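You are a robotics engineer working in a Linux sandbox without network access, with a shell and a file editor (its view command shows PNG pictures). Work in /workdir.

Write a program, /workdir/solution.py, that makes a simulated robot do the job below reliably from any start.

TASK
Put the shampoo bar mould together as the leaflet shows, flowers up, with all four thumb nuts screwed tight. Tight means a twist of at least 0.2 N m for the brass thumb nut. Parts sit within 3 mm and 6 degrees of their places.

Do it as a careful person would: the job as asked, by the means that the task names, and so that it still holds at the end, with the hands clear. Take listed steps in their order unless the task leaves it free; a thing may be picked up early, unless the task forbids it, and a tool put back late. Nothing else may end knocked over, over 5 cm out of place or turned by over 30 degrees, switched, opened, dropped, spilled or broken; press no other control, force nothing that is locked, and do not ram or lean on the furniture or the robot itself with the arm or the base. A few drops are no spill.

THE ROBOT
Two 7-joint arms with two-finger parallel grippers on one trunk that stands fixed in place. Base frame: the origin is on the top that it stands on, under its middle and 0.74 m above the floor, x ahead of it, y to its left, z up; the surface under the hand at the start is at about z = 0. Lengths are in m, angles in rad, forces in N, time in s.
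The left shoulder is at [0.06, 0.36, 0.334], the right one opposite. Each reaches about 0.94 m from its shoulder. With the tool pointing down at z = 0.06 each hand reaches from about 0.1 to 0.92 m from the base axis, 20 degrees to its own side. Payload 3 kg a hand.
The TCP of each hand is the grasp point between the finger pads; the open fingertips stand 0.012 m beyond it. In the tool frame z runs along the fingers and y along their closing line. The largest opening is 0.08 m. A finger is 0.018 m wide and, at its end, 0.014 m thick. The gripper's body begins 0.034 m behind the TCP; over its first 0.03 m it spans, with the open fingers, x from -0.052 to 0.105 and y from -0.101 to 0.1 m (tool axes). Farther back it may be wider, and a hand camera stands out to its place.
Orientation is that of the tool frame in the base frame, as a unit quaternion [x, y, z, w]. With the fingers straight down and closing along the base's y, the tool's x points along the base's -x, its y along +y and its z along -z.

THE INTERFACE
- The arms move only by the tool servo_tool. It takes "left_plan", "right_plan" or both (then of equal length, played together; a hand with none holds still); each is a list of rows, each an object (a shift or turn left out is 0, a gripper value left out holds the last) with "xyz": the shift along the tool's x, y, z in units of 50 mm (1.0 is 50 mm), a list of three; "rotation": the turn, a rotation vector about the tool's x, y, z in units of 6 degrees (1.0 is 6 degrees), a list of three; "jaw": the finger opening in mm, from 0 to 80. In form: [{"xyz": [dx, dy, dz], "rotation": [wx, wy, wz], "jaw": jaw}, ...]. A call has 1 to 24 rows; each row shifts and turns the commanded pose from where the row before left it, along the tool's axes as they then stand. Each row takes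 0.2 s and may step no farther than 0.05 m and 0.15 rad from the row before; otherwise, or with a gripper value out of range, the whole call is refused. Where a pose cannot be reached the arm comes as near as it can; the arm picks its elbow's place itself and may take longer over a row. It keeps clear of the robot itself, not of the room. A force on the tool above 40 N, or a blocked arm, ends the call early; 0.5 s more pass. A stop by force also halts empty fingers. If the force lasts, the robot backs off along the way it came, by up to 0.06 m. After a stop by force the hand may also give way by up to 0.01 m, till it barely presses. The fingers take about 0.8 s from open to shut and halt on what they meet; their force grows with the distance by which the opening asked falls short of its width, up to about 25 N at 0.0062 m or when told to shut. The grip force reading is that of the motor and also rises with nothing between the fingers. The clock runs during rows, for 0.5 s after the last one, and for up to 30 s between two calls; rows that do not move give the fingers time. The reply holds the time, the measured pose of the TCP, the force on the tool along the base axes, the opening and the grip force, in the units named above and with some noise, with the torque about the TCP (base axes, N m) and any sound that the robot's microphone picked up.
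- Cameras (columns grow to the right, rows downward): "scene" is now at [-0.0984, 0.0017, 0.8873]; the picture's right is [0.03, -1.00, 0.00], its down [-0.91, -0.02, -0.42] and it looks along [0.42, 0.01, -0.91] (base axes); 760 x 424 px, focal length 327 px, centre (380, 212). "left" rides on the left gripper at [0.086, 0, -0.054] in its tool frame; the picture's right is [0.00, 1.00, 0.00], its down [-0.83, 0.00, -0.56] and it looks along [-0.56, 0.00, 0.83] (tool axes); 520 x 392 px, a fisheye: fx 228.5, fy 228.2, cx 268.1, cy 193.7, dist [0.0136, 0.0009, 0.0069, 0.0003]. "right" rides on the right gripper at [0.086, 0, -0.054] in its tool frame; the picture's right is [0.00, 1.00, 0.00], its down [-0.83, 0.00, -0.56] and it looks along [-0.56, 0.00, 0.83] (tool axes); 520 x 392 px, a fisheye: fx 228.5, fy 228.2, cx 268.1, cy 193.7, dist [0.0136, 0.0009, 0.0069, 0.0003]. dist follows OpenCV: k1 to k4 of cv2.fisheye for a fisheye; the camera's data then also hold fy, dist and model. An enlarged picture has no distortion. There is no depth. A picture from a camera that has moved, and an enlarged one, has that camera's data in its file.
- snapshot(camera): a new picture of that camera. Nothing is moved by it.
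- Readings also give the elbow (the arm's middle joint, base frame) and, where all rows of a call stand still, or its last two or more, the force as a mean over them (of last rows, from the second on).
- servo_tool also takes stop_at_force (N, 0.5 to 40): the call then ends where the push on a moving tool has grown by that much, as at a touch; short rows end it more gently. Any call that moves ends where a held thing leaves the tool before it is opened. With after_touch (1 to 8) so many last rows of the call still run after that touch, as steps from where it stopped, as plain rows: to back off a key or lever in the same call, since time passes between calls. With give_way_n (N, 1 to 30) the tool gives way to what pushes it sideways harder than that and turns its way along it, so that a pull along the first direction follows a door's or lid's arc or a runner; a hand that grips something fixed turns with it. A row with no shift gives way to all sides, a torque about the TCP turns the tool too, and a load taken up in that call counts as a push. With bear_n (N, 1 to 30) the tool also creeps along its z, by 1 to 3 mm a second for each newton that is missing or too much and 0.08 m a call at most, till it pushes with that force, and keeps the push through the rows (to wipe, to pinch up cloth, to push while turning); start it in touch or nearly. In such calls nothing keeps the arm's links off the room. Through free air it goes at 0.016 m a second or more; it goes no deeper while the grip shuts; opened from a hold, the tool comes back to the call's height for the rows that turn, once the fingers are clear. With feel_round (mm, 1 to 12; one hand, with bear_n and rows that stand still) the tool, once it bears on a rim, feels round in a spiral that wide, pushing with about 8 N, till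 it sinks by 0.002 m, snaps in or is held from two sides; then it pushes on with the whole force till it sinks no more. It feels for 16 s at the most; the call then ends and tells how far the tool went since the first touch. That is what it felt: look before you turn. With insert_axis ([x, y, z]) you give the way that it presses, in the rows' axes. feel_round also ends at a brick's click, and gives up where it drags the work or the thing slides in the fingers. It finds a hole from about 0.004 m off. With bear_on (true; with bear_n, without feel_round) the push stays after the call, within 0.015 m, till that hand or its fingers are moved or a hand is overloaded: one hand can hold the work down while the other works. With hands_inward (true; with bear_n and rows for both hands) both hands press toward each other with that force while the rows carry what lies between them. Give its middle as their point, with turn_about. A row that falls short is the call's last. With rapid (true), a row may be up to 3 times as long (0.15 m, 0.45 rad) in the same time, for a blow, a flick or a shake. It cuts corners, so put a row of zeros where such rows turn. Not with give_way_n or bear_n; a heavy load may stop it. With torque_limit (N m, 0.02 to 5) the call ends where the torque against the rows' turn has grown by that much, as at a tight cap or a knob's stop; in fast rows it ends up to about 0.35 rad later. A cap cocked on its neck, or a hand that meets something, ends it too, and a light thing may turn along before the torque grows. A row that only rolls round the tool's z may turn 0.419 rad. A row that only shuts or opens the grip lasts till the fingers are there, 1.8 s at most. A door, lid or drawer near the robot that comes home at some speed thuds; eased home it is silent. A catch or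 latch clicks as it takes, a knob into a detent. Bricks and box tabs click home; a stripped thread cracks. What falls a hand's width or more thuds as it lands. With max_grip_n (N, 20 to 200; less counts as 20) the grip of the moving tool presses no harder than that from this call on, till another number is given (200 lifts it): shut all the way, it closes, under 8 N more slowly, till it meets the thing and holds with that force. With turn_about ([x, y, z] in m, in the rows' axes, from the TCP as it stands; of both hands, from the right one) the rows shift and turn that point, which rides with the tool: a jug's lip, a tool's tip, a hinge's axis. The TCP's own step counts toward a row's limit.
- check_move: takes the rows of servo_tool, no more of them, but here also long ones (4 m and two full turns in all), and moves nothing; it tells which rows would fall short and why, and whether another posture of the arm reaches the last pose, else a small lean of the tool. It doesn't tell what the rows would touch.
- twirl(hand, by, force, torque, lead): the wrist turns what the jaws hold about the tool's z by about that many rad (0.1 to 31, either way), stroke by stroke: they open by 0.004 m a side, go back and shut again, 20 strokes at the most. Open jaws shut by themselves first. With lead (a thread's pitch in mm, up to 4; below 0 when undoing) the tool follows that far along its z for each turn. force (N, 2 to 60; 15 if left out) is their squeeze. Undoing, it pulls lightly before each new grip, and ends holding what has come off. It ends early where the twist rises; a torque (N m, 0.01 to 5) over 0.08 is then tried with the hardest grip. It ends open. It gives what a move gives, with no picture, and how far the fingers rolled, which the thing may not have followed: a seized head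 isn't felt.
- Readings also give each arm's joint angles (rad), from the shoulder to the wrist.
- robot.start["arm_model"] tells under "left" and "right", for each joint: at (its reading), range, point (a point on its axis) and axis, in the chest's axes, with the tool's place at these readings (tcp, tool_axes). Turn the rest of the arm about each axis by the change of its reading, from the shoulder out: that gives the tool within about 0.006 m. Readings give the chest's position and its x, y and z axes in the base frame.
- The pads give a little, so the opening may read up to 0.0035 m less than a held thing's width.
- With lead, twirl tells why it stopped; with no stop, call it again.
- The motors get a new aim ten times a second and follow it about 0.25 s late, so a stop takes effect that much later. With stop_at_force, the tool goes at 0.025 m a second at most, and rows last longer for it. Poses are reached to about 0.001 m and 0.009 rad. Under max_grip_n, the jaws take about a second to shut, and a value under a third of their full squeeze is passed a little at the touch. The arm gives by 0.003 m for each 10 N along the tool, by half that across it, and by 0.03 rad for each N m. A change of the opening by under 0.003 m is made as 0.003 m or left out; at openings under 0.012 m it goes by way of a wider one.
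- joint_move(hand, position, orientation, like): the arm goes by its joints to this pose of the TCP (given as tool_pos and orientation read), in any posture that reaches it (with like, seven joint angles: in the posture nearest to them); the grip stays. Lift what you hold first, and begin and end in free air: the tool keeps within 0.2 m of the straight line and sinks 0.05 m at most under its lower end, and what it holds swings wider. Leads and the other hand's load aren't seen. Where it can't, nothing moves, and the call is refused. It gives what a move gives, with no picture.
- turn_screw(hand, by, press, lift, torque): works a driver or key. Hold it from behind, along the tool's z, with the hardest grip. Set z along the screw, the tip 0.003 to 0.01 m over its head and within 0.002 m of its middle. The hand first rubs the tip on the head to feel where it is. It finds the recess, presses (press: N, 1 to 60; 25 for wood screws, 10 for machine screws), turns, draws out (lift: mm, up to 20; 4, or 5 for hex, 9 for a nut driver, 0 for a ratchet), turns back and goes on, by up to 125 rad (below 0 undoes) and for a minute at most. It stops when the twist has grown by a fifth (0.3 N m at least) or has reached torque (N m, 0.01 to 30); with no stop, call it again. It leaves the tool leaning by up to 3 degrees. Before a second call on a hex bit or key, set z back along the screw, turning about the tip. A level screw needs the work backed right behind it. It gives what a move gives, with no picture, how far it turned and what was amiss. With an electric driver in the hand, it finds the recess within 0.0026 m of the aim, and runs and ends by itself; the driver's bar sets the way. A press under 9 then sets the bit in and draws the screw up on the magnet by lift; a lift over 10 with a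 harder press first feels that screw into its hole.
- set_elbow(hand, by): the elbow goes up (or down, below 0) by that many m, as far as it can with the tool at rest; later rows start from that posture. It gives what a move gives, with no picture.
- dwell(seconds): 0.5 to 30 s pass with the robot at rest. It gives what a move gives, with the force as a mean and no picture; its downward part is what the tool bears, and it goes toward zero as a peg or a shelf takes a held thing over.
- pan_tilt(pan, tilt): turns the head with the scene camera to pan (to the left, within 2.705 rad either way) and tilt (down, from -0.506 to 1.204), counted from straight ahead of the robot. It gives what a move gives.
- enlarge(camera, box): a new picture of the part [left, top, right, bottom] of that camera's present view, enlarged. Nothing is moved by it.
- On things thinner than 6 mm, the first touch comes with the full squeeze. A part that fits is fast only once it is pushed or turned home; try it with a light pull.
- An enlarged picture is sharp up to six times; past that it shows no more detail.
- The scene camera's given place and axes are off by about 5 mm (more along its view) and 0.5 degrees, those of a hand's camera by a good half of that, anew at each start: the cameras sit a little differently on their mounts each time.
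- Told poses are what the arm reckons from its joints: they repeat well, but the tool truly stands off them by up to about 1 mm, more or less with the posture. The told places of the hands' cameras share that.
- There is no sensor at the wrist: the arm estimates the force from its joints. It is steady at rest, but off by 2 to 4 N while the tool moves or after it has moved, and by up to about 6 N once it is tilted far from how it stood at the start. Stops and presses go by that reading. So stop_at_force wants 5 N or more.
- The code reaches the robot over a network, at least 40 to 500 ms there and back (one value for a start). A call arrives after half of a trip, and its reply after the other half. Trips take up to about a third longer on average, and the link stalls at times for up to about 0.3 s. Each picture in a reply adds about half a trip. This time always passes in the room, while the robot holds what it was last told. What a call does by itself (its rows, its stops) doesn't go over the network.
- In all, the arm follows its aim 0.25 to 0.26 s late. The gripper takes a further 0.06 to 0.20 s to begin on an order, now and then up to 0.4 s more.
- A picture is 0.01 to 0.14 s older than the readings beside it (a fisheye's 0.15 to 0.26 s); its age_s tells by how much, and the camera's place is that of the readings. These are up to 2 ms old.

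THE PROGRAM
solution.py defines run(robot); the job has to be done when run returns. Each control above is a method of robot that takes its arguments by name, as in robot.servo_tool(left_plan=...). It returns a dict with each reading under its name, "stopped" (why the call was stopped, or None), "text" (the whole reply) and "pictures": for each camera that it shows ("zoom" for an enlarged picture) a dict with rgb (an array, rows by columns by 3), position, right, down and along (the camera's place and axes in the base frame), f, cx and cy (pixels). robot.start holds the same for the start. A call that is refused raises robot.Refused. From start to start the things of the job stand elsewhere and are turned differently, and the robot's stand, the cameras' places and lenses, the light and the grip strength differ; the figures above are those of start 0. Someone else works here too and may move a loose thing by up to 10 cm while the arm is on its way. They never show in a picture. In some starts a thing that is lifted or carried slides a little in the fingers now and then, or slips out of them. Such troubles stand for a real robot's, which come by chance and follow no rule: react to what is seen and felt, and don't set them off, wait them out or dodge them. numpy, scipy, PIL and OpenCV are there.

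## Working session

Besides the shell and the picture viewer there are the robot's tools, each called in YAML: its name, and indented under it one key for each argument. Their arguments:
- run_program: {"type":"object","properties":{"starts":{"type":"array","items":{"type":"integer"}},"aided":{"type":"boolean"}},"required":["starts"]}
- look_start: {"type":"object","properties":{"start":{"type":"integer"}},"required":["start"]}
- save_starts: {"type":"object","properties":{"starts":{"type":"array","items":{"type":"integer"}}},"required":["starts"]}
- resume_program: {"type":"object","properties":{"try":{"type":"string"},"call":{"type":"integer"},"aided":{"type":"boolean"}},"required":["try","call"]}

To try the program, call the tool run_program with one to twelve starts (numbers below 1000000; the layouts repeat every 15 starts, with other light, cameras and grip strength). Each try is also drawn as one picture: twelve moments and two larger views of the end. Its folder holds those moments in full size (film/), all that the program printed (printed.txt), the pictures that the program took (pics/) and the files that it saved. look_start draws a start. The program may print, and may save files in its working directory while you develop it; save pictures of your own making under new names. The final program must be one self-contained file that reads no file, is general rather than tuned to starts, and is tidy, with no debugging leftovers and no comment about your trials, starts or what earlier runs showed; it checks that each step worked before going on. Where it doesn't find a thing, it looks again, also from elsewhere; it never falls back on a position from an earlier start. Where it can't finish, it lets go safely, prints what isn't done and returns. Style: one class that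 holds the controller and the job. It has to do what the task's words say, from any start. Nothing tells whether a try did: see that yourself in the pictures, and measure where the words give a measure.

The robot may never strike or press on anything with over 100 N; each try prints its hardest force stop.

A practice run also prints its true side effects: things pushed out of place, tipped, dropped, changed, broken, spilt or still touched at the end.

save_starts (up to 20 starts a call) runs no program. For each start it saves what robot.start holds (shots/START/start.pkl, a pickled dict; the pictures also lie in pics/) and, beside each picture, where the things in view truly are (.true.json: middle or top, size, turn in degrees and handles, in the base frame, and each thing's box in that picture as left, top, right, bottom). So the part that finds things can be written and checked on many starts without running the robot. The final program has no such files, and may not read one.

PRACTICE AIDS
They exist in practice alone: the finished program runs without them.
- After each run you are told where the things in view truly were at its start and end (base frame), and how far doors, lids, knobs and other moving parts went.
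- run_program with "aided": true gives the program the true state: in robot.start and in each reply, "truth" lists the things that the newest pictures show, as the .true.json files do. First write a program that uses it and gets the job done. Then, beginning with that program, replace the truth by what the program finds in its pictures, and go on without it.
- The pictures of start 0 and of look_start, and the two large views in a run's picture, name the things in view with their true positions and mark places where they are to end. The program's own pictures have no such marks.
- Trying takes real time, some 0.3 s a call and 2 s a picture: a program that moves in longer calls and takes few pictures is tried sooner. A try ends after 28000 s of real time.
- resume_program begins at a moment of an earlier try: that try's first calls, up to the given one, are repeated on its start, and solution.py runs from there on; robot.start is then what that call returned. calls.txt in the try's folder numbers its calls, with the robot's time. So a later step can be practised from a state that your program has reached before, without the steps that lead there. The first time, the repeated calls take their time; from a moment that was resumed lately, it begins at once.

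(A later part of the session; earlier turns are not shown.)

```bash
cd /workdir && cat src/a_geometry.py src/b_shapes.py
```

```text
"""Put the shampoo bar mould together as its leaflet shows.

Parts are found by their colour and outline, measured by fitting their known shapes to the
edges in the pictures, carried to their seats on the base and checked there.
"""
import functools
import itertools
from types import SimpleNamespace as Record

import cv2
import numpy as np
from scipy.spatial.transform import Rotation

MM = 0.001
DEG = np.pi / 180
UP = np.array([0.0, 0.0, 1.0])


# ---------------------------------------------------------------- poses and boxes

def changed(record, **fields):
    return Record(**{**vars(record), **fields})


def frame(xyz=(0, 0, 0), yaw=0.0, pitch=0.0, roll=0.0):
    """A pose as a 4 x 4 matrix."""
    pose = np.eye(4)
    pose[:3, :3] = Rotation.from_euler("ZYX", [yaw, pitch, roll]).as_matrix()
    pose[:3, 3] = xyz
    return pose


def inverse(pose):
    return np.linalg.inv(pose)


def apply(pose, points):
    return np.asarray(points, float) @ pose[:3, :3].T + pose[:3, 3]


def shifted(pose, by):
    moved = pose.copy()
    moved[:3, 3] += by
    return moved


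def nudged(pose, twist, axes, about):
    """The pose shifted by twist[:3] and turned by twist[3:] about a point, in the given axes."""
    turn = Rotation.from_rotvec(axes @ twist[3:]).as_matrix()
    moved = np.eye(4)
    moved[:3, :3] = turn @ pose[:3, :3]
    moved[:3, 3] = about + turn @ (pose[:3, 3] - about) + axes @ twist[:3]
    return moved


def turn_between(first, second):
    """The rotation vector from one pose to another, in the axes that both are given in."""
    return Rotation.from_matrix(second[:3, :3] @ first[:3, :3].T).as_rotvec()


def apart(first, second, lever):
    """How far two poses differ at a point that lies the lever's length from their origin."""
    return np.linalg.norm(np.r_[(first - second)[:3, 3], lever * turn_between(first, second)])


def unit(vectors):
    return vectors / (np.linalg.norm(vectors, axis=-1, keepdims=True) + 1e-12)


def wrap(angle, period=2 * np.pi):
    return (angle + period / 2) % period - period / 2


def heading(pose):
    return np.arctan2(pose[1, 0], pose[0, 0])


def blocks(limits):
    """Boxes from rows of (x0, x1, y0, y1, z0, z1) in mm. A box is centre, half size and axes."""
    limits = np.sort(np.array(limits, float).reshape(-1, 3, 2), axis=2) * MM
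    axes = np.tile(np.eye(3).ravel(), (len(limits), 1))
    return np.hstack([limits.mean(2), (limits[..., 1] - limits[..., 0]) / 2, axes])


def placed(boxes, pose, grow=0.0):
    axes = pose[:3, :3] @ boxes[:, 6:].reshape(-1, 3, 3)
    return np.hstack([apply(pose, boxes[:, :3]), boxes[:, 3:6] + grow, axes.reshape(-1, 9)])


def joined(groups):
    return np.vstack([np.zeros((0, 15))] + list(groups))


def corners(boxes):
    signs = np.array(list(itertools.product((-1, 1), repeat=3)))
    offsets = np.einsum("bij,bkj->bki", boxes[:, 6:].reshape(-1, 3, 3), signs * boxes[:, None, 3:6])
    return boxes[:, None, :3] + offsets


def gap(first, second, far=0.03):
    """The least distance between two sets of boxes, below 0 where they overlap, at most far."""
    extent = [np.einsum("bij,bj->bi", np.abs(b[:, 6:].reshape(-1, 3, 3)), b[:, 3:6])
              for b in (first, second)]
    apart = np.abs(first[:, None, :3] - second[None, :, :3]) - extent[0][:, None] - extent[1][None]
    rows, columns = np.nonzero(apart.max(2) < far)
    if not len(rows):
        return far
    first, second = first[rows], second[columns]
    a, b = (boxes[:, 6:].reshape(-1, 3, 3).transpose(0, 2, 1) for boxes in (first, second))
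    across = np.cross(a[:, :, None], b[:, None]).reshape(-1, 9, 3)
    across = np.where(np.linalg.norm(across, axis=2, keepdims=True) > 1e-4, unit(across), a[:, :1])
    axes = np.concatenate([a, b, across], axis=1)
    distance = np.abs(np.einsum("pki,pi->pk", axes, first[:, :3] - second[:, :3]))
    for sides, boxes in ((a, first), (b, second)):
        distance -= np.einsum("pkj,pj->pk", np.abs(axes @ sides.transpose(0, 2, 1)), boxes[:, 3:6])
    return min(far, distance.max(1).min())


def hidden(points, eye, boxes):
    """Which points a box hides from the eye."""
    covered = np.zeros(len(points), bool)
    rays = points - eye
    for box in boxes:
        axes = box[6:].reshape(3, 3)
        start, step = (eye - box[:3]) @ axes, rays @ axes + 1e-12
        near, far = (-box[3:6] - start) / step, (box[3:6] - start) / step
        enter, leave = np.minimum(near, far).max(1), np.maximum(near, far).min(1)
        covered |= (enter < leave) & (enter < 1) & (leave > 0)
    return covered


# ---------------------------------------------------------------- the kit, in mm
# A part's frame lies in the middle of its underside, x along its length and z up.
# An edge sample is a row of point, direction, the normals of its two faces, the ways across
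# these faces, and the radius of a round side whose outline it stands for.

SPACING = 2.0
MAT = 8.2
BOARD = 19.5
ROD_TOP = 90.0
RODS = [(x, y) for x in (-100.1, 100.1) for y in (-76.2, 76.2)]
PINS = [(x, y) for x in (-54.0, 54.0) for y in (-27.0, 27.0)]


def samples(points, along, normals, ways, radius=0.0):
    columns = [np.asarray(points) * MM, along, *normals, *(np.asarray(way) * MM for way in ways)]
    rows = np.hstack([np.broadcast_to(column, (len(points), 3)) for column in columns])
    return np.hstack([rows, np.full((len(rows), 1), radius * MM)])


def line(start, end, normals, ways, radius=0.0):
    start, end = np.array(start, float), np.array(end, float)
    length = np.linalg.norm(end - start)
    count = int(length / SPACING) if length > 2.5 else 0
    points = start + np.outer((np.arange(count) + 0.5) / max(count, 1), end - start)
    return samples(points, unit(end - start), normals, ways, radius)


def rim(centre, radius, side, width, depth, face=1):
    """The rim of a disc (side 1) or a hole (side -1) on the top (face 1) or underside (face -1)."""
    angles = np.linspace(0, 2 * np.pi, max(16, int(2 * np.pi * radius / SPACING)), endpoint=False)
    out = np.stack([np.cos(angles), np.sin(angles), 0 * angles], 1)
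    return samples(np.array(centre) + radius * out, np.cross(UP, out), (face * UP, side * out),
                   (-side * width * out, -face * depth * UP))


def post(x, y, radius, low, high):
    none = (np.zeros(3), np.zeros(3))
    return np.vstack([line((x, y, low), (x, y, high), none, none, side * radius)
                      for side in (-1, 1)])


def prism(outline, thickness):
    """The edges of a board whose face has this outline of (x, z), running anticlockwise."""
    outline = np.insert(np.array(outline, float), 1, 0.0, axis=1)
    ahead, behind = np.roll(outline, -1, 0) - outline, np.roll(outline, 1, 0) - outline
    outward = unit(np.cross([0, 1, 0], ahead))
    half = np.array([0, thickness / 2, 0])
    edges = []
    for index, corner in enumerate(outline):
        for side in (-1, 1):
            edges.append(line(corner + side * half, corner + ahead[index] + side * half,
                              (side * unit(half), outward[index]),
                              (-min(12, np.ptp(outline[:, 2])) * outward[index], -2 * side * half)))
        edges.append(line(corner - half, corner + half, (outward[index], outward[index - 1]),
                          (ahead[index], behind[index])))
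    return np.vstack(edges)


def shape(size, edges, limits):
    size = np.array(size) * MM
    return Record(size=size, middle=size * UP / 2, edges=np.vstack(edges), boxes=blocks(limits))


def panel(length, thickness, height, upper=(), lower=(), ears=(0, 0), bevel=1.5):
    """A wall or divider with notches (middle, width, depth) and ears (length, height)."""
    def notched(notches, level, way):
        points = []
        for middle, width, depth in sorted(notches, reverse=way < 0):
            first, last = middle - way * width / 2, middle + way * width / 2
            points += [(first - way * bevel, level), (first, level + way * bevel),
                       (first, level + way * depth), (last, level + way * depth),
                       (last, level + way * bevel), (last + way * bevel, level)]
        return points

    end, body, shoulder = length / 2, length / 2 - ears[0], height - ears[1]
    side = [(body, 0), (body, shoulder), (end, shoulder)] if ears[0] else [(end, 0)]
    outline = (notched(lower, 0, 1) + side + [(end, height)] + notched(upper, height, -1)
               + [(-end, height)] + [(-x, z) for x, z in side[::-1]])
    cuts = sorted({-end, -body, body, end} | {middle + way * width / 2 for way in (-1, 1)
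                                              for middle, width, _ in (*upper, *lower)})
    limits = []
    for first, last in zip(cuts, cuts[1:]):
        cut = [sum(depth for middle, width, depth in notches
                   if abs(first + last - 2 * middle) < width) for notches in (lower, upper)]
        low = shoulder if abs(first + last) > 2 * body else cut[0]
        limits.append((first, last, -thickness / 2, thickness / 2, low, height - cut[1]))
    return shape((length, thickness, height), [prism(outline, thickness)], limits)


def slab(length, width, height):
    outline = [(-length / 2, 0), (length / 2, 0), (length / 2, height), (-length / 2, height)]
    return prism(outline, width), (-length / 2, length / 2, -width / 2, width / 2, 0, height)


def drilled(length, width, height, hole_at, radius):
    edges, limits = slab(length, width, height)
    holes = [rim((x, 0, z), radius, -1, 6, 50, face) for x in (-hole_at, hole_at)
             for z, face in ((0, -1), (height, 1))]
    return shape((length, width, height), [edges] + holes, [limits])


def mould_base():
    edges, limits = slab(236, 190, BOARD)
    rods = [post(x, y, 3, BOARD + 6, ROD_TOP - 3) for x, y in RODS]
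    posts = [(x - 2, x + 2, y - 2, y + 2, BOARD, top)
             for places, top in ((RODS, ROD_TOP), (PINS, BOARD + 10)) for x, y in places]
    return shape((236, 190, BOARD), [edges] + rods, [limits] + posts)


def thumb_nut():
    rims = [rim((0, 0, z), radius, side, 8, 50, face) for radius, side in ((11.4, 1), (3.3, -1))
            for z, face in ((0, -1), (14, 1))]
    return shape((26, 26, 14), rims, [(-10.5, 10.5, -4, 4, 0, 14), (-4, 4, -10.5, 10.5, 0, 14),
                                      (-8, 8, -8, 8, 0, 14)])


SHAPES = {
    "base": mould_base(),
    "flower plate": drilled(156, 48, 9.6, 54, 3.5),
    "short wall": panel(152, 12, 51, upper=[(-58.2, 13.2, 23.3), (0, 5, 16), (58.2, 13.2, 23.3)]),
    "long wall": panel(220, 12, 46.3, upper=[(-27, 5, 15.6), (27, 5, 15.6)],
                       lower=[(-85.15, 13.2, 23.3), (85.15, 13.2, 23.3)]),
    "long divider": panel(182, 4, 45.8, upper=[(-27, 5, 18.5), (27, 5, 18.5)], ears=(12.7, 15.1)),
    "short divider": panel(128, 4, 35, lower=[(0, 5, 17.5)], ears=(12.8, 14.4)),
    "clamp bar": drilled(176, 20, 12, 76.2, 3.75),
    "thumb nut": thumb_nut(),
    "leaflet": panel(423.5, 1, 300),
    "mat": panel(320, 800, MAT),
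}


def boxes_of(part):
    return placed(SHAPES[part.kind].boxes, part.pose)


def holder_boxes(divider):
    """The low holders that a divider stands in at first."""
    half = SHAPES[divider.kind].size[0] / 2 / MM - 22
    return placed(blocks([(-half, half, -10, 10, 0, 10)]), divider.pose)


def on_mat(pose):
    """The pose laid level on the mat."""
    return frame([*pose[:2, 3], MAT * MM], heading(pose))


def make_seat(kind, x, y, level, yaw, entry, drop, proud=2.0):
    """A part's place on the base, with three heights over it: where the part first meets its
    guides, from where it may be left to slide down them, and where it may come to rest."""
    return Record(kind=kind, pose=frame(np.array([x, y, BOARD + level]) * MM, yaw * DEG),
                  entry=entry * MM, drop=drop * MM, proud=proud * MM)


SEATS = [
    *(make_seat("flower plate", 0, y, 0, 0, 10, 6.5) for y in (-27, 27)),
    *(make_seat("short wall", x, 0, -5, 90, 15, 1.5) for x in (-85.15, 85.15)),
    *(make_seat("long wall", 0, y, 0, 0, 46, 6) for y in (-58.2, 58.2)),
    make_seat("long divider", 0, 0, 0, 0, 46, 4),
    *(make_seat("short divider", x, 0, 10.2, 90, 36, 6) for x in (-27, 27)),
    *(make_seat("clamp bar", x, 0, 46.8, 90, 24, 10) for x in (-100.1, 100.1)),
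    *(make_seat("thumb nut", x, y, 59.0, 0, 11.5, 8, 10.5) for x, y in RODS),
]
```

```bash
cd /workdir && cat src/e_arm.py
```

```text
# ---------------------------------------------------------------- the arms

HANDS = ("left", "right")
DOWNWARD = np.diag([-1.0, 1.0, -1.0, 1.0])
FINGERTIP = 12 * MM
WIDE_OPEN = 80 * MM
JOINT_MARGIN = np.array([0.1, 0.1, 1.8, 0.02, 1.6, 0.1, 0.15])
HEAD_POST = blocks([(-27, 27, -27, 27, 0, 450), (-48, 48, -48, 48, 0, 20)])
PEDESTAL = blocks([(-150, 70, -92, 92, 0, 25), (-110, 55, -58, 58, 25, 145),
                   (-48, 48, -48, 48, 145, 300)])
PALM = blocks([(-20, 20, -92, 92, -110, -34), (-19, 19, -102, 102, -115, -42),
               (-53, -30, -17, 17, -86, -47), (76, 113, -17, 17, -85, -47),
               (30, 90, -8, 8, -100, -68), (-25, 25, -92, 92, -155, -115),
               (-42, 42, -42, 42, -280, -95)])


def other(hand):
    return HANDS[1 - HANDS.index(hand)]


@functools.cache
def fingers(opening):
    """The two fingers in the tool frame."""
    inner = opening / 2 / MM
    return blocks([(-wide, wide, side * inner, side * (inner + thick), low, high)
                   for wide, thick, low, high in ((9, 14, -4, 12), (10, 19, -12, -4),
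                                                  (10.5, 27, -34, -12)) for side in (-1, 1)])


def jaw_row(opening):
    return {"jaw": float(min(opening, WIDE_OPEN) / MM)}


def roll_rows(count, angle):
    return [{"rotation": [0, 0, angle / (6 * DEG)]} for _ in range(count)]


def pose_of(axes, position):
    pose = frame(position)
    pose[:3, :3] = Rotation.from_matrix(np.array(axes).T).as_matrix()
    return pose


def camera_pose(picture):
    return pose_of([picture["right"], picture["down"], picture["along"]], picture["position"])


def make_arm(start, hand):
    """An arm's joints and its camera's told mount, from what the robot says at the start."""
    model, chest = start["arm_model"][hand], pose_of(start["chest axes"], start["chest position"])
    tool = chest @ pose_of(model["tool_axes"], model["tcp"])
    points, limits = apply(chest, model["point"]), np.array(model["range"]).T
    side, lens = np.sign(points[1, 1]), make_lens(start["pictures"][hand])
    told = shifted(tool, np.array(start[hand + "_tool_pos"]) - tool[:3, 3])
    return Record(side=side, zero=np.array(model["at"]), points=points, tool=tool,
                  axes=unit(np.array(model["axis"]) @ chest[:3, :3].T),
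                  low=limits[0] + JOINT_MARGIN, high=limits[1] - JOINT_MARGIN,
                  pedestal=placed(PEDESTAL, frame(points[1] * [1, 1, 0])),
                  rest=frame(points[1] + [0.36, side * 0.05, 0.26], side * 10 * DEG) @ DOWNWARD,
                  lookout=frame(points[1] + [0.36, side * 0.01, 0.03], -side * 100 * DEG) @ DOWNWARD,
                  aim=told, lens=lens, camera=inverse(told) @ lens.pose, mount=np.eye(4))


def forward(arm, angles):
    """The tool's pose and each joint's point and axis at these joint angles."""
    turns = Rotation.from_rotvec(arm.axes * (angles - arm.zero)[:, None]).as_matrix()
    turn, shift, points, axes = np.eye(3), np.zeros(3), [], []
    for point, axis, step in zip(arm.points, arm.axes, turns):
        points.append(turn @ point + shift)
        axes.append(turn @ axis)
        turn = turn @ step
        shift = points[-1] - turn @ point
    pose = np.eye(4)
    pose[:3, :3], pose[:3, 3] = turn, shift
    return pose @ arm.tool, np.array(points), np.array(axes)


def posture(arm, tool):
    """Joint angles that reach the pose with the elbow up, or None."""
    wrist = apply(tool, [0, 0, -0.2]) - arm.points[1]
    bearing = np.arctan2(wrist[1], wrist[0])
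    middle = (arm.low[6] + arm.high[6]) / 2
    roll = middle + wrap(arm.side * (heading(tool @ DOWNWARD) - bearing) - middle)
    angles = np.array([-arm.side * bearing, 0.3, 0, 2.2, 0, 0.65, roll])
    for _ in range(16):
        pose, points, axes = forward(arm, angles)
        miss = np.r_[tool[:3, 3] - pose[:3, 3], 0.3 * turn_between(pose, tool)]
        if np.linalg.norm(miss) < 2e-4:
            bent = angles[3] > 0.7
            return angles if bent and np.all((angles > arm.low) & (angles < arm.high)) else None
        rates = np.vstack([np.cross(axes, pose[:3, 3] - points).T, 0.3 * axes.T])
        step = rates.T @ np.linalg.solve(rates @ rates.T + 1e-4 * np.eye(6), miss)
        angles = angles + step * min(1, 0.5 / np.abs(step).max())
    return None


def limbs(arm, angles):
    """Boxes for the shoulder, the upper arm, the elbow, the forearm and the wrist."""
    _, points, axes = forward(arm, angles)
    boxes = []
    for first, last, hinge, reach, wide in ((1, 3, 1, 0, 0.115), (1, 3, 1, 1, 0.05),
                                            (3, 5, 3, 0, 0.11), (3, 5, 5, 1, 0.05),
                                            (5, 6, 5, 1, 0.045)):
        span = points[last] - points[first]
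        thin = unit(np.cross(span, axes[hinge]))
        sides = np.column_stack([unit(span), np.cross(thin, unit(span)), thin])
        boxes.append(np.r_[points[first] + reach * span / 2,
                           reach * np.linalg.norm(span) / 2 + 0.045, wide, 0.045, sides.ravel()])
    return np.array(boxes)


@functools.cache
def grips(kind):
    """Ways to hold a part from above, the plainest first. A grip's pose is the tool's in the part."""
    length, width, height = SHAPES[kind].size / MM
    levels = [2.5, 5.0, 7.5] if height < 20 else [height - 18, height - 12, height - 8]
    rolls = (0, -6, 6, -9, 9) if width < 6 else (0, -9, 9) if 15 < width < 30 else (0,)
    if kind == "thumb nut":
        offsets, turns, pitches = (0,), range(0, 360, 20), (0, -15, 15, -25, 25, -35, 35)
    else:
        spans = (0, 14, 27, 42, length / 2 - 24, length / 2 - 8, length / 2)
        offsets = sorted({side * span for span in spans for side in (-1, 1)})
        turns, pitches = (0, 180), (0, -12, 12, -24, 24)
    found = []
    for offset, level, turn, pitch, roll in itertools.product(offsets, levels, turns, pitches, rolls):
        tip = np.array([offset, 0, level + 9 * abs(np.sin(pitch * DEG))]) * MM
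        pose = frame(tip, turn * DEG, pitch * DEG) @ DOWNWARD @ frame([0, 0, -FINGERTIP])
        found.append(Record(pose=pose, roll=roll * DEG, offset=offset * MM, pitch=pitch * DEG,
                            cost=abs(offset) / 20 + 1.5 * levels.index(level) + abs(pitch) / 6 + abs(roll) / 4))
    return sorted(found, key=lambda grip: grip.cost)
```

```bash
cd /workdir && sed -n 1,380p src/m_job.py
```

```text
# ---------------------------------------------------------------- the controller and the job

TRAVEL_HEIGHT = 0.21
HOVER = 0.06
NEAR = 0.025
DITHERS = np.array([(0, 0, 0), (0.8, 0.5, 0), (-0.8, -0.5, 0), (0.8, -0.5, 0), (-0.8, 0.5, 0)]) * MM
THREAD_PITCH = 1 * MM
ROLL_STEP = 0.415
NUT_OPENING = 34 * MM
TIGHT = 0.24
ATTEMPTS = 6


class MouldAssembler:
    """Moves the arms, keeps track of the parts and does the leaflet's steps in their order.

    A step that goes wrong raises RuntimeError; the hand then withdraws, the bench is surveyed
    anew and the step is planned again from what is seen.
    """

    def __init__(self, robot):
        self.robot, self.reading = robot, robot.start
        self.arms = {hand: make_arm(robot.start, hand) for hand in HANDS}
        self.head_error = np.eye(4)
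        self.working = None
        self.held = None
        self.room = None
        self.base = None
        self.holders = joined([])
        self.loose = []
        self.fitted = 0
        self.refused = []

    # ------------------------------------------------------------ moving

    def call(self, control, **arguments):
        try:
            reply = getattr(self.robot, control)(**arguments)
        except self.robot.Refused as refusal:
            self.reading = self.robot.dwell(seconds=0.5)
            for hand in HANDS:
                self.arms[hand].aim = self.tool(hand)
            raise RuntimeError(f"{control} was refused: {refusal}") from refusal
        if "left_tool_pos" in reply:
            self.reading = reply
        return reply

    def tool(self, hand):
        turn = Rotation.from_quat(self.reading[hand + "_orientation"]).as_matrix()
        return pose_of(turn.T, self.reading[hand + "_tool_pos"])

    def opening(self, hand):
        return self.reading[hand + "_grip_width"]

    def angles(self, hand):
        return np.array(self.reading[hand + "_joint angles"])

    def servo(self, hand, rows, **options):
        """Play some rows. Tells whether nothing stopped them."""
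        return not self.call("servo_tool", **{hand + "_plan": rows}, **options)["stopped"]

    def slide(self, hand, target, step=0.04, rest=0, jaw=None, **options):
        """Move in a straight line, then stand for some rows. Tells whether the hand got there.

        The rows count from the pose last commanded, so that the servo's errors don't add up.
        """
        arm = self.arms[hand]
        start, move = arm.aim, inverse(arm.aim) @ target
        shift, turn = move[:3, 3], Rotation.from_matrix(move[:3, :3]).as_rotvec()
        count = min(int(max(np.linalg.norm(shift) / step, np.linalg.norm(turn) / 0.12)) + 1, 24 - rest)
        rows = [{"xyz": (Rotation.from_rotvec(-turn * index / count).apply(shift)
                         / count / 0.05).tolist(), "rotation": (turn / count / (6 * DEG)).tolist()}
                for index in range(count)] + [{"xyz": [0, 0, 0]} for _ in range(rest)]
        if jaw is not None:
            rows[0].update(jaw_row(jaw))
        free = self.servo(hand, rows, **options)
        if not free:
            done = (inverse(start) @ self.tool(hand))[:3, 3] @ shift / (shift @ shift + 1e-6)
            target = nudged(start, done * np.r_[shift, turn], start[:3, :3], start[:3, 3])
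        arrived = apart(self.tool(hand), target, 0.08) < 6 * MM
        arm.aim = target if arrived else self.tool(hand)
        return arrived and free

    def reach(self, hand, target, **options):
        """Slide to a pose that has to be reached."""
        if not self.slide(hand, target, **options):
            self.refused.append((hand, target))
            raise RuntimeError("the hand was held up on its way")

    def overhead(self, hand, tool):
        """A pose at travelling height over this one, moved away from the shoulder if need be."""
        arm = self.arms[hand]
        outward = unit((tool[:3, 3] - arm.points[1]) * [1, 1, 0])
        rise = max(TRAVEL_HEIGHT - tool[2, 3], 0) * UP
        poses = (shifted(tool, rise + out * outward) for out in (0, 0.02, 0.04, 0.07, 0.1, -0.03))
        return next((pose for pose in poses if posture(arm, pose) is not None), None)

    def swing(self, hand, target):
        """Go by the joints through free air, by way of the bench's middle where that is clearer."""
        arm, obstacles = self.arms[hand], self.obstacles(hand)
        load = joined([PALM, fingers(self.opening(hand)), self.held_boxes(hand, np.eye(4))])
        start, end = self.angles(hand), posture(arm, target)
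        middle = posture(arm, frame([0.33, 0, 0.3], -arm.side * 50 * DEG) @ DOWNWARD)
        middle[6] = (start[6] + end[6]) / 2

        def room(route):
            return min(gap(placed(load, forward(arm, angles)[0]), obstacles)
                       for first, last in zip([start] + route, route)
                       for angles in np.linspace(first, last, 10)[1:-1])

        for angles in max([[end], [middle, end]], key=room):
            pose = target if angles is end else forward(arm, angles)[0]
            reply = self.call("joint_move", hand=hand, position=pose[:3, 3].tolist(),
                              orientation=Rotation.from_matrix(pose[:3, :3]).as_quat().tolist(),
                              like=angles.tolist())
            arm.aim = self.tool(hand) if reply["stopped"] else pose
            if reply["stopped"]:
                raise RuntimeError("the arm was held up on its way")

    def rise(self, hand):
        aim = self.arms[hand].aim
        if aim[2, 3] < TRAVEL_HEIGHT - 0.02:
            above = self.overhead(hand, aim)
            self.reach(hand, shifted(aim, 0.08 * UP) if above is None else above, step=0.045)

    def park(self, hand):
        arm = self.arms[hand]
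        if apart(self.tool(hand), arm.rest, 0.05) > 0.02:
            self.rise(hand)
            try:
                self.swing(hand, arm.rest)
            except RuntimeError:
                self.slide(hand, shifted(arm.aim, 0.1 * unit((arm.rest - arm.aim)[:3, 3])))
                self.swing(hand, arm.rest)

    def travel(self, hand, target):
        """Bring the hand over the target at travelling height, with the other arm out of the way."""
        above = self.overhead(hand, target)
        if above is None:
            raise RuntimeError("a pose is out of reach")
        self.park(other(hand))
        self.working = hand
        self.rise(hand)
        try:
            self.swing(hand, above)
        except RuntimeError:
            self.refused.append((hand, target))
            raise

    # ------------------------------------------------------------ what is where

    def mould(self):
        """The base and what is fitted to it, as (shape, pose on the base)."""
        return [(SHAPES["base"], np.eye(4))] + [(SHAPES[seat.kind], seat.pose)
                                                for seat in SEATS[:self.fitted]]

    def mould_boxes(self):
        if self.base is None:
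            return joined([])
        return joined(placed(form.boxes, self.base @ at) for form, at in self.mould())

    def loose_boxes(self, without=None):
        return joined(boxes_of(part) for part in self.loose if part is not without)

    def carries(self, hand):
        return self.held is not None and self.held.hand == hand

    def held_boxes(self, hand, tool):
        return placed(boxes_of(self.held), tool) if self.carries(hand) else joined([])

    def parked_boxes(self, hand, margin):
        arm = self.arms[hand]
        return placed(joined([arm.pedestal, limbs(arm, posture(arm, arm.rest))]), np.eye(4), margin)

    def obstacles(self, hand, without=None):
        """What stands in this hand's way once the other arm is parked; the bench is left out."""
        idle = self.parked_boxes(other(hand), 0)
        idle[len(PEDESTAL):, 3:6] += 0.02
        return joined([HEAD_POST, idle, self.holders, self.mould_boxes(), self.loose_boxes(without)]
                      + ([self.room.fixtures] if self.room else []))

    def missing(self, kind):
        """How many parts of a kind are still needed and not known of."""
        known = self.loose + ([self.held] if self.held else [])
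        return (sum(seat.kind == kind for seat in SEATS[self.fitted:])
                - sum(part.kind == kind for part in known))

    def proud(self, seat, pose):
        """How high a part at this pose stands over its seat, at its higher end."""
        ends = np.outer([-0.5, 0.5], SHAPES[seat.kind].size * [1, 0, 0])
        return apply(inverse(self.base @ seat.pose) @ pose, ends)[:, 2].max()

    # ------------------------------------------------------------ looking

    def enlarge(self, camera, lens, boxes):
        pixels = project(lens, corners(boxes).reshape(-1, 3))
        low = np.clip(pixels.min(0), 0, lens.size - 40)
        high = np.clip(pixels.max(0), low + 40, lens.size)
        box = [int(value) for value in (*low, *high)]
        return make_view(self.call("enlarge", camera=camera, box=box)["pictures"]["zoom"])

    def look(self, hand, at=None):
        """A view from a hand's camera, enlarged round some boxes if they are given."""
        arm = self.arms[hand]
        if at is None:
            view = make_view(self.call("snapshot", camera=hand)["pictures"][hand])
        else:
            view = self.enlarge(hand, changed(arm.lens, pose=self.tool(hand) @ arm.camera), at)
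        view.tool = self.tool(hand)
        view.tool[:3, :3] = view.pose[:3, :3] @ arm.camera[:3, :3].T
        view.pose = view.tool @ arm.camera @ arm.mount
        view.screens = placed(joined([fingers(self.opening(hand)), PALM[:2]]), view.tool, MM)
        return view

    def head_sight(self):
        """The whole bench as the head sees it, with the arms out of the way."""
        for hand in sorted(HANDS, key=lambda hand: hand != self.working):
            self.park(hand)
        lens = make_lens(self.call("snapshot", camera="scene")["pictures"]["scene"])
        views = [self.enlarge("scene", lens, blocks([(*x, *y, 0, 0)]))
                 for x in ((-20, 330), (290, 640)) for y in ((-560, 70), (30, 660))]
        return make_sight([changed(view, pose=inverse(self.head_error) @ view.pose) for view in views])

    def hand_sight(self, hand):
        """One half of the bench as a hand sees it from that end."""
        arm = self.arms[hand]
        self.travel(hand, arm.lookout)
        self.servo(hand, [jaw_row(WIDE_OPEN)])
        return make_sight([self.look(hand, blocks([(*x, *arm.side * np.array(y), 0, 0)]))
                           for x in ((0, 330), (290, 600)) for y in ((-100, 280), (240, 560))])

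    def find_base(self, sight):
        """Look for the base where it was last seen, then anywhere, turned as little as may be."""
        def near(pose):
            return fit(sight.views, self.mould(), on_mat(pose), spread(5, 0.4, 0.2, 2))

        known = self.base is not None
        found = known and near(self.base)
        if not found or sureness(found) < 0.6:
            before = heading(self.base) if known else 0
            fits = [near(frame(pose[:3, 3], before + wrap(heading(pose) - before, np.pi)))
                    for pose in likely_places(sight, "base", 4, joined([]))]
            found = max(fits, key=sureness, default=None)
        if not found or sureness(found) < 0.5:
            raise RuntimeError("the base isn't seen")
        self.base = found.pose

    def admit(self, part):
        """Count a part among the loose ones if one is missing and nothing else is in its place."""
        others = joined([self.loose_boxes(), self.mould_boxes()])
        if self.missing(part.kind) > 0 and gap(boxes_of(part), others) > -3 * MM:
            self.loose.append(part)

    def find_parts(self, sight):
        for kind in KINDS:
            if not self.missing(kind):
                continue
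            alike = [boxes_of(part) for part in self.loose if PAINT[part.kind] == PAINT[kind]]
            alike.append(self.mould_boxes() if PAINT[kind] != "brass" else joined([]))
            if PAINT[kind] == "pale":
                alike += [self.room.leaflet] + [self.parked_boxes(hand, 0.015) for hand in HANDS]
            for pose in likely_places(sight, kind, 12, joined(alike)):
                if not self.missing(kind):
                    break
                found = fit_resting(sight.views, SHAPES[kind], pose, self.room.mat, 5,
                                    [self.loose_boxes(), self.mould_boxes()])
                if sureness(found) > 0.58 and paint_share(sight, kind, found.pose) > 0.5:
                    self.admit(Record(kind=kind, pose=found.pose))

    def survey(self):
        """Find the base and the loose parts anew; the hands look for what the head doesn't see."""
        sight = self.head_sight()
        self.room = self.room or find_room(sight)
        self.find_base(sight)
        remembered, self.loose = self.loose, []
        self.find_parts(sight)
        for part in remembered:
            self.admit(part)
        for hand in sorted(HANDS, key=lambda hand: (hand == "left") == (self.missing("thumb nut") > 0)):
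            if any(self.missing(kind) for kind in KINDS) and not self.carries(hand):
                self.find_parts(self.hand_sight(hand))

    def calibrate(self, hand):
        """Learn how the hand's camera sits on its mount from views of the base at several turns."""
        arm, views = self.arms[hand], []
        arm.mount = np.eye(4)
        offset = (self.base[:3, 3] - arm.points[1]) * [1, 1, 0]
        place = arm.points[1] * [1, 1, 0] + unit(offset) * max(np.linalg.norm(offset), 0.34)
        for turn in (-130, -40, 50):
            yaw = np.arctan2(offset[1], offset[0]) + arm.side * turn * DEG
            self.travel(hand, frame(place + TRAVEL_HEIGHT * UP, yaw) @ DOWNWARD)
            views.append(self.look(hand, placed(SHAPES["base"].boxes, self.base, 0.025)))
        rough = fit(views, self.mould(), self.base, spread(10, 0.5, 0.2, 2))
        found = fit_mount(views, self.mould(), on_mat(rough.pose))
        if found.agreement < 0.7 or found.support < 0.5:
            raise RuntimeError("the base isn't seen as it should be")
        arm.mount, self.base = found.mount, found.pose

    def measure_base(self, hand, view, doubt):
        found = fit([view], self.mould(), on_mat(self.base), spread(doubt, 0.5, 0.1, doubt / 4),
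                    [self.loose_boxes(), self.held_boxes(hand, view.tool)], rough=doubt > 1)
        if found.support < 0.5:
            raise RuntimeError("the base isn't where it was")
        self.base = found.pose

    def measure_loose(self, view, part, across):
        """Correct the pose of a part that lies about. Tells whether it was seen there."""
        screens = [self.loose_boxes(part), self.mould_boxes(), self.holders]
        form = SHAPES[part.kind]
        if part.pose[2, 3] > 2 * MAT * MM:
            found = fit([view], [(form, np.eye(4))], part.pose, spread(2, 2, 2, 1), screens)
        else:
            found = fit_resting([view], form, part.pose, self.room.mat, across, screens)
        if sureness(found) > 0.45:
            part.pose = found.pose
        return sureness(found) > 0.45

    def measure_held(self, view):
        """Find how the part sits between the fingers: as it was gripped, unless it has slid."""
        held, thin = self.held, SHAPES[self.held.kind].size[1] < 15 * MM
        firm, slid = (fit([view], [(SHAPES[held.kind], np.eye(4))], view.tool @ held.gripped,
                          np.array([3 * MM, 0.4 * MM, give * MM, 0.4 * DEG, give * DEG, 0.4 * DEG]),
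                          [self.mould_boxes()], view.tool[:3, :3]) for give in (0.5 if thin else 1.5, 4))
        found = slid if slid.support > firm.support + 0.08 else firm
        if found.support < 0.4:
            raise RuntimeError(f"the {held.kind} isn't seen in the hand")
        held.pose = inverse(view.tool) @ found.pose
        if found is slid:
            held.gripped = held.pose

    def measure_seated(self, hand, seat, doubt):
        """The pose of the part in a seat, which its guides hold in place but for its height."""
        view = self.look(hand)
        self.measure_base(hand, view, doubt)
        others = joined(placed(form.boxes, self.base @ at) for form, at in self.mould()
                        if at is not seat.pose)
        start = self.base @ shifted(seat.pose, seat.proud / 2.5 * UP)
        found = fit([view], [(SHAPES[seat.kind], np.eye(4))], start, spread(0.4, 3, 1, 0.3), [others])
        if found.support < 0.4:
            raise RuntimeError(f"the {seat.kind} isn't seen in its place")
        return found.pose

    # ------------------------------------------------------------ planning

    def hand_room(self, tool, opening, obstacles):
        """The least distance between the hand and the obstacles; below 0 if it meets the bench."""
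        boxes = joined([placed(fingers(opening), tool), placed(PALM, tool, 1.5 * MM)])
        return gap(boxes, obstacles, 0.008) if gap(boxes, self.room.bench, 0.002) > MM else -1.0

    def was_refused(self, hand, tool):
        return any(hand == tried and np.abs(tool - pose)[:3, :3].max() < 0.15
                   and np.abs(tool - pose)[:2, 3].max() < 0.012 + 0.06 * np.abs(tool[:2, 2]).max()
                   for tried, pose in self.refused)

    def approach(self, hand, tool, way, kind, obstacles):
        """How the hand can come to a pose and leave it along a way, and at what cost, or None."""
        arm, width = self.arms[hand], SHAPES[kind].size[1]
        openings = [max(width + 2 * play * MM, 12 * MM) for play in (2.5, 4.5, 7)]
        near = joined([obstacles, arm.pedestal])
        if self.hand_room(tool, openings[0], near) < 0.7 * MM or self.was_refused(hand, tool):
            return None
        hover = shifted(tool, HOVER * way)
        postures = [posture(arm, tool)]
        above = None if postures[0] is None else self.overhead(hand, hover)
        if above is None:
            return None
        postures += [posture(arm, hover), posture(arm, above)]
        if postures[1] is None:
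            return None
        room, opening = max((min(self.hand_room(tool, opening, near), (opening - width) / 2), opening)
                            for opening in openings)
        elbow_room = min(gap(joined([limbs(arm, angles), placed(PALM[-2:], pose)]), obstacles, 0.04)
                         for angles, pose in zip(postures, (tool, hover, above)))
        if min(elbow_room, self.hand_room(shifted(tool, 0.02 * way), opening, near),
               self.hand_room(hover, opening + 8 * MM, near),
               self.hand_room(above, opening, near)) < 0.7 * MM:
            return None
        _, _, swivel, bend, twist, _, _ = postures[0]
        strain = abs(swivel) + abs(twist) + 2 * max(bend - 2.85, 1.1 - bend, 0)
        return Record(tool=tool, way=way, opening=opening, hover=hover,
```

```bash
cd /workdir && sed -n 380,740p src/m_job.py
```

```text
        return Record(tool=tool, way=way, opening=opening, hover=hover,
                      cost=0.6 * (7 - room / MM) + 0.12 * (40 - elbow_room / MM) + strain)

    def pick_up(self, hand, part, grip, obstacles):
        pinch = apply(part.pose, grip.pose[:3, 3])
        gripping = part.pose @ grip.pose
        tool = nudged(gripping, np.r_[0, 0, 0, grip.roll, 0, 0], gripping[:3, :3], pinch)
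        on_base = np.all(np.abs(apply(inverse(self.base), pinch)[:2]) < SHAPES["base"].size[:2] / 2)
        return self.approach(hand, tool, UP if on_base else -tool[:3, 2], part.kind, obstacles)

    def set_down(self, hand, kind, goal, hold, obstacles, drop=0.0):
        """The approach that brings a part to the goal, given the tool's pose in the part."""
        for height in np.arange(0, drop + 0.1 * MM, 0.5 * MM):
            tool = shifted(goal @ hold, height * UP)
            if gap(placed(fingers(SHAPES[kind].size[1] + 5 * MM), tool), obstacles, 2 * MM) > MM:
                found = self.approach(hand, tool, UP, kind, obstacles)
                return found and changed(found, height=height, cost=found.cost + height / MM / 3)
        return None

    def picks(self, part, ways, obstacles):
        """The hands and grips that can take the part, the plainest grip first."""
        if part is self.held:
            yield Record(hand=part.hand, part=part, grip=Record(pose=inverse(part.pose), cost=0), cost=0)
            return
        for grip, hand in itertools.product(ways, HANDS):
            pick = self.pick_up(hand, part, grip, obstacles[hand])
            if pick:
                yield Record(hand=hand, part=part, grip=grip, pick=pick,
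                             cost=grip.cost + pick.cost + 1.5 * (hand != self.working))

    def plan(self, picks, goals, obstacles, drop=0.0):
        """The best of the picks for taking their part to one of the goal poses, or None."""
        best = None
        for start in picks:
            if best and start.grip.cost >= min(best.cost, best.grip.cost + 4):
                break
            for goal in goals:
                put = (not best or start.cost < best.cost) and self.set_down(
                    start.hand, start.part.kind, goal, start.grip.pose, obstacles[start.hand], drop)
                if put and (not best or start.cost + put.cost < best.cost):
                    best = changed(start, put=put, goal=goal, cost=start.cost + put.cost)
        return best

    def plan_fitting(self, part, seat, obstacles):
        if part is not self.held and tilt_of(part.pose) > 8 * DEG:
            return None
        nut = seat.kind == "thumb nut"
        goals = [self.base @ seat.pose @ frame(yaw=turn * DEG)
                 for turn in range(0, 360, 90 if nut else 180)]
        ways = [grip for grip in grips(part.kind)
                if abs(grip.offset) < 45 * MM and not (nut and (grip.pitch or grip.roll))]
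        return self.plan(self.picks(part, ways, obstacles), goals, obstacles, seat.drop)

    def free_spots(self, kind, obstacles):
        """Poses on the mat where a part has room, the roomiest first."""
        mat, form = self.room.mat, SHAPES[kind]
        spots = []
        for x, y, turn in itertools.product(np.arange(-0.13, 0.14, 0.04), np.arange(-0.36, 0.37, 0.04),
                                            (0,) if kind == "thumb nut" else (0, 45, 90, 135)):
            pose = frame([x, y, MAT * MM], turn * DEG)
            if np.all(np.abs(corners(placed(form.boxes, pose))[..., :2]) < mat.half - 5 * MM):
                room = gap(placed(form.boxes, mat.pose @ pose), obstacles, 0.06)
                if room > 0.02:
                    spots.append((0.05 * abs(y) - room, mat.pose @ pose))
        return [pose for _, pose in sorted(spots, key=lambda spot: spot[0])]

    def plan_staging(self, part, seat, obstacles):
        """A move that sets the part down on a free spot, from where it can be fitted."""
        picks = list(itertools.islice(self.picks(part, grips(part.kind), obstacles), 40))
        picks = sorted(picks, key=lambda pick: pick.cost)[:12]
        turns = range(0, 360, 90 if part.kind == "thumb nut" else 180)
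        for spot in self.free_spots(part.kind, obstacles["left"])[:20] if picks else ():
            plan = self.plan(picks, [spot @ frame(yaw=turn * DEG) for turn in turns], obstacles)
            if plan and (seat is None
                         or self.plan_fitting(Record(kind=part.kind, pose=spot), seat, obstacles)):
                return plan
        return None

    def choose(self, seat):
        """The next move toward filling a seat, and whether it ends in that seat."""
        parts = [self.held] if self.held else [part for part in self.loose if part.kind == seat.kind]
        scenes = [(part, {hand: self.obstacles(hand, part) for hand in HANDS}) for part in parts]
        plans = list(filter(None, (self.plan_fitting(part, seat, around) for part, around in scenes)))
        if plans:
            return min(plans, key=lambda plan: plan.cost), True
        plan = next(filter(None, (self.plan_staging(part, seat, around) for part, around in scenes)), None)
        if not plan:
            self.refused = []
            raise RuntimeError(f"no {seat.kind} is found that can be taken")
        return plan, False

    def plan_turning(self, seat):
        """The hand that can sweep farthest round a nut, its first pose and how many steps it has."""
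        centre, sweeps = self.nut_centre(seat), []
        for hand, arm in self.arms.items():
            obstacles, offset = self.obstacles(hand), centre - arm.points[1]
            middle = np.arctan2(offset[1], offset[0]) + arm.side * (arm.low[6] + arm.high[6]) / 2
            yaws = middle - ROLL_STEP * np.arange(-5, 6)
            ways = [self.approach(hand, frame(centre, yaw) @ DOWNWARD, UP, seat.kind, obstacles)
                    for yaw in yaws]
            for _, run in itertools.groupby(zip(yaws, ways), key=lambda pair: pair[1] is None):
                run = [(yaw, way.cost) for yaw, way in run if way]
                if len(run) > 2:
                    cost = max(cost for _, cost in run) - 3 * len(run) + 1.5 * (hand != self.working)
                    sweeps.append(Record(hand=hand, yaw=run[0][0], steps=len(run) - 1, cost=cost))
        if not sweeps:
            self.refused = []
            raise RuntimeError("no hand has room to turn a thumb nut")
        return min(sweeps, key=lambda sweep: sweep.cost)

    # ------------------------------------------------------------ handling

    def holding(self):
        width = SHAPES[self.held.kind].size[1]
        return max(width - 4.5 * MM, 0.5 * MM) < self.opening(self.held.hand) < width + 2 * MM

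    def check_grip(self):
        if not self.holding():
            raise RuntimeError(f"the {self.held.kind} isn't in the fingers")

    def close_in(self, plan):
        """Bring the open fingers near the part, looking until it stays where it is seen."""
        hand, part, pick = plan.hand, plan.part, plan.pick
        self.travel(hand, pick.hover)
        self.reach(hand, pick.hover, jaw=pick.opening + 8 * MM, rest=1)
        for look in range(4):
            view = self.look(hand)
            if not self.measure_loose(view, part, 2 if look else 5):
                self.loose = [lying for lying in self.loose if lying is not part]
                raise RuntimeError(f"the {part.kind} isn't where it was")
            for lying in () if look else self.loose:
                if lying is not part and gap(boxes_of(lying), boxes_of(part), 0.05) < 0.05:
                    self.measure_loose(view, lying, 3)
            pick = self.pick_up(hand, part, plan.grip, self.obstacles(hand, part))
            if not pick:
                return None
            near = shifted(pick.tool, NEAR * pick.way)
            if apart(near, self.arms[hand].aim, 0.05) < 2 * MM:
                return pick
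            self.reach(hand, near, step=0.015, jaw=pick.opening, rest=1)
        raise RuntimeError(f"the {part.kind} doesn't stay in its place")

    def take(self, plan):
        """Grip the part and lift it. Tells whether the plan still held at a close look."""
        hand, part, pick = plan.hand, plan.part, self.close_in(plan)
        if not pick:
            return False
        self.reach(hand, pick.tool, step=0.005, stop_at_force=8)
        self.loose = [lying for lying in self.loose if lying is not part]
        gripped = inverse(plan.grip.pose)
        self.held = Record(kind=part.kind, hand=hand, pose=gripped, gripped=gripped)
        self.servo(hand, [jaw_row(0)])
        self.check_grip()
        self.reach(hand, shifted(pick.tool, 0.015 * pick.way), step=0.005, stop_at_force=15)
        self.reach(hand, pick.hover)
        self.check_grip()
        return True

    def release(self, hand, opening):
        self.servo(hand, [jaw_row(opening)])
        self.held = None
        self.reach(hand, shifted(self.arms[hand].aim, HOVER * UP), step=0.025, rest=1)

    def stage(self, plan):
        """Set the held part down on the free spot that the plan names."""
        hand, kind = plan.hand, self.held.kind
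        self.travel(hand, plan.put.hover)
        self.reach(hand, shifted(plan.put.tool, 0.04 * UP), rest=1)
        self.check_grip()
        self.measure_held(self.look(hand))
        tool = plan.goal @ inverse(self.held.pose)
        self.reach(hand, shifted(tool, 0.012 * UP), step=0.02)
        self.slide(hand, shifted(tool, -0.5 * MM * UP), step=0.004, stop_at_force=6)
        self.loose.append(Record(kind=kind, pose=plan.goal))
        self.release(hand, plan.put.opening)

    def measure_fitting(self, hand, doubt):
        self.check_grip()
        view = self.look(hand)
        self.measure_base(hand, view, doubt)
        self.measure_held(view)

    def line_up(self, hand, seat, goal):
        """Hold the part just over its guides, looking again until it needs no correction."""
        for look in range(4):
            put = self.set_down(hand, seat.kind, self.base @ goal, inverse(self.held.pose),
                                self.obstacles(hand), seat.drop)
            if not put:
                raise RuntimeError(f"the {seat.kind} can't be fitted as it is held")
            put.ready = shifted(put.tool, (seat.entry - put.height + 7 * MM) * UP)
            if look == 3 or look and apart(put.ready, self.arms[hand].aim, 0.1) < 2.5 * MM:
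                return put
            self.reach(hand, put.ready, rest=1)
            self.measure_fitting(hand, 1)

    def lower(self, plan, seat):
        """Lower the held part until its guides have it, a hair aside each time that it is blocked."""
        hand, goal = plan.hand, inverse(self.base) @ plan.goal
        self.travel(hand, shifted(plan.put.tool, seat.entry * UP))
        self.measure_fitting(hand, 4)
        for dither in DITHERS:
            put = self.line_up(hand, seat, goal)
            aside = plan.goal[:3, :3] @ dither
            self.reach(hand, shifted(put.ready, aside - 3 * MM * UP))
            self.slide(hand, shifted(put.tool, aside - (put.height == 0) * MM * UP), step=0.005,
                       stop_at_force=9)
            self.measure_fitting(hand, 1)
            if self.proud(seat, self.tool(hand) @ self.held.pose) < seat.drop + 1.5 * MM:
                return put
            self.slide(hand, shifted(self.arms[hand].aim, (put.ready - self.tool(hand))[2, 3] * UP),
                       step=0.01)
        self.refused.append((hand, put.tool))
        raise RuntimeError(f"the {seat.kind} doesn't go in")

    def insert(self, plan, seat):
        """Fit the held part and let go; if it sticks on its way down, press it home."""
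        hand, put = plan.hand, self.lower(plan, seat)
        self.release(hand, put.opening)
        clear, pose = self.arms[hand].aim, self.measure_seated(hand, seat, 1)
        for force in (10, 20):
            if self.proud(seat, pose) > seat.proud:
                self.servo(hand, [jaw_row(0)])
                self.slide(hand, shifted(put.tool, -put.height * UP), step=0.005, stop_at_force=force)
                self.reach(hand, clear, jaw=put.opening, rest=2)
                pose = self.measure_seated(hand, seat, 1)
        if self.proud(seat, pose) > seat.proud + MM:
            self.loose.append(Record(kind=seat.kind, pose=pose))
            raise RuntimeError(f"the {seat.kind} doesn't sit in its place")
        self.fitted += 1

    # ------------------------------------------------------------ turning the nuts

    def nut_centre(self, seat):
        """Where the hand holds a nut on its rod: with the fingertips just clear of the bar."""
        return apply(self.base @ seat.pose, (FINGERTIP + 3 * MM) * UP)

    def straddle(self, seat):
        """Bring the open fingers round a nut on its rod. Gives the sweep that they can make."""
        sweep = self.plan_turning(seat)
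        hover = frame(self.nut_centre(seat) + 0.035 * UP, sweep.yaw) @ DOWNWARD
        self.travel(sweep.hand, hover)
        self.reach(sweep.hand, hover, jaw=NUT_OPENING, rest=1)
        self.centre_on(sweep, seat, 3)
        return sweep

    def centre_on(self, sweep, seat, doubt):
        """Look at a nut on its rod and centre the hand on it. Gives the angle left to its seat."""
        height = self.proud(seat, self.measure_seated(sweep.hand, seat, doubt))
        self.reach(sweep.hand, frame(self.nut_centre(seat), sweep.yaw) @ DOWNWARD, step=0.005,
                   stop_at_force=10)
        return height / THREAD_PITCH * 2 * np.pi

    def run_down(self, seat):
        """Spin a nut down its rod to just over the bar, which would tip if it were pressed yet."""
        sweep = self.straddle(seat)
        hand = sweep.hand
        for _ in range(80 // sweep.steps):
            steps = int((self.centre_on(sweep, seat, 1) - 1.6 * np.pi) / ROLL_STEP)
            if steps < 6:
                self.reach(hand, shifted(self.arms[hand].aim, HOVER * UP), step=0.025)
                return
            for done in range(0, min(steps, 4 * sweep.steps), sweep.steps):
                count = min(sweep.steps, steps - done)
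                rows = ([jaw_row(0), {"xyz": [0, 0, 0.025]}] + roll_rows(count, ROLL_STEP)
                        + [jaw_row(NUT_OPENING), {"xyz": [0, 0, -0.025]}] + roll_rows(count, -ROLL_STEP))
                if not self.servo(hand, rows):
                    self.servo(hand, [jaw_row(NUT_OPENING)])
                    self.arms[hand].aim = self.tool(hand)
                    raise RuntimeError("the hand was held up at a thumb nut")
        raise RuntimeError("a thumb nut doesn't run down its rod")

    def tighten(self, seat):
        pass

    # ------------------------------------------------------------ the job

    def set_up(self):
        """Find the room and the base, bring the three cameras to agree and find the parts."""
        self.call("pan_tilt", pan=0.0, tilt=1.15)
        self.head_error, self.base, self.loose = np.eye(4), None, []
        sight = self.head_sight()
        self.room = find_room(sight)
        self.find_base(sight)
        seen = fit(sight.views, self.mould(), self.base, spread(3, 6, 0.5, 0.5)).pose
        for hand in HANDS:
            self.calibrate(hand)
        self.head_error, self.room = seen @ inverse(self.base), None
        self.survey()
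        self.holders = joined(holder_boxes(part) for part in self.loose if "divider" in part.kind)

    def fill(self, seat):
        """Fit a part to the seat, moving it first if it can't be fitted from where it lies."""
        for _ in range(6):
            plan, fits = self.choose(seat)
            if not self.held and not self.take(plan):
                continue
            if fits:
                self.insert(plan, seat)
                return
            self.stage(plan)
        raise RuntimeError(f"there is no room to grip the {seat.kind}")

    def recover(self):
        """Withdraw the hand and find out how things stand."""
        if self.held and not self.holding():
            self.servo(self.held.hand, [jaw_row(self.opening(self.held.hand) + 6 * MM)])
            self.held = None
        if self.room and self.holders.size:
            self.survey()

    def persist(self, step):
        """Try a step until it works. Gives what went wrong last if it never does."""
        trouble = None
        for _ in range(ATTEMPTS):
            try:
                if trouble:
                    self.recover()
                step()
                return None
            except RuntimeError as error:
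                trouble = error
        return trouble

    def clear_away(self):
        """Set down what is still held and take both hands away."""
        if self.held:
            around = {hand: self.obstacles(hand) for hand in HANDS}
            plan = self.plan_staging(self.held, None, around)
            if plan:
                self.stage(plan)
        for hand in sorted(HANDS, key=lambda hand: hand != self.working):
            self.park(hand)

    def steps(self):
        nuts = [seat for seat in SEATS if seat.kind == "thumb nut"]
        steps = [("find the parts", self.set_up)]
        for seat in SEATS:
            steps.append((f"fit a {seat.kind}", functools.partial(self.fill, seat)))
            if seat.kind == "thumb nut":
                steps.append(("run that nut down", functools.partial(self.run_down, seat)))
        return steps + [("tighten a thumb nut", functools.partial(self.tighten, seat)) for seat in nuts]

    def work(self):
        steps = self.steps()
        for index, (_, step) in enumerate(steps):
            trouble = self.persist(step)
            if trouble:
                print(f"Stopped, as {trouble}. Not done:", "; ".join(name for name, _ in steps[index:]))
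                break
        trouble = self.persist(self.clear_away)
        if trouble:
            print(f"The hands aren't clear, as {trouble}.")


def run(robot):
    MouldAssembler(robot).work()
```

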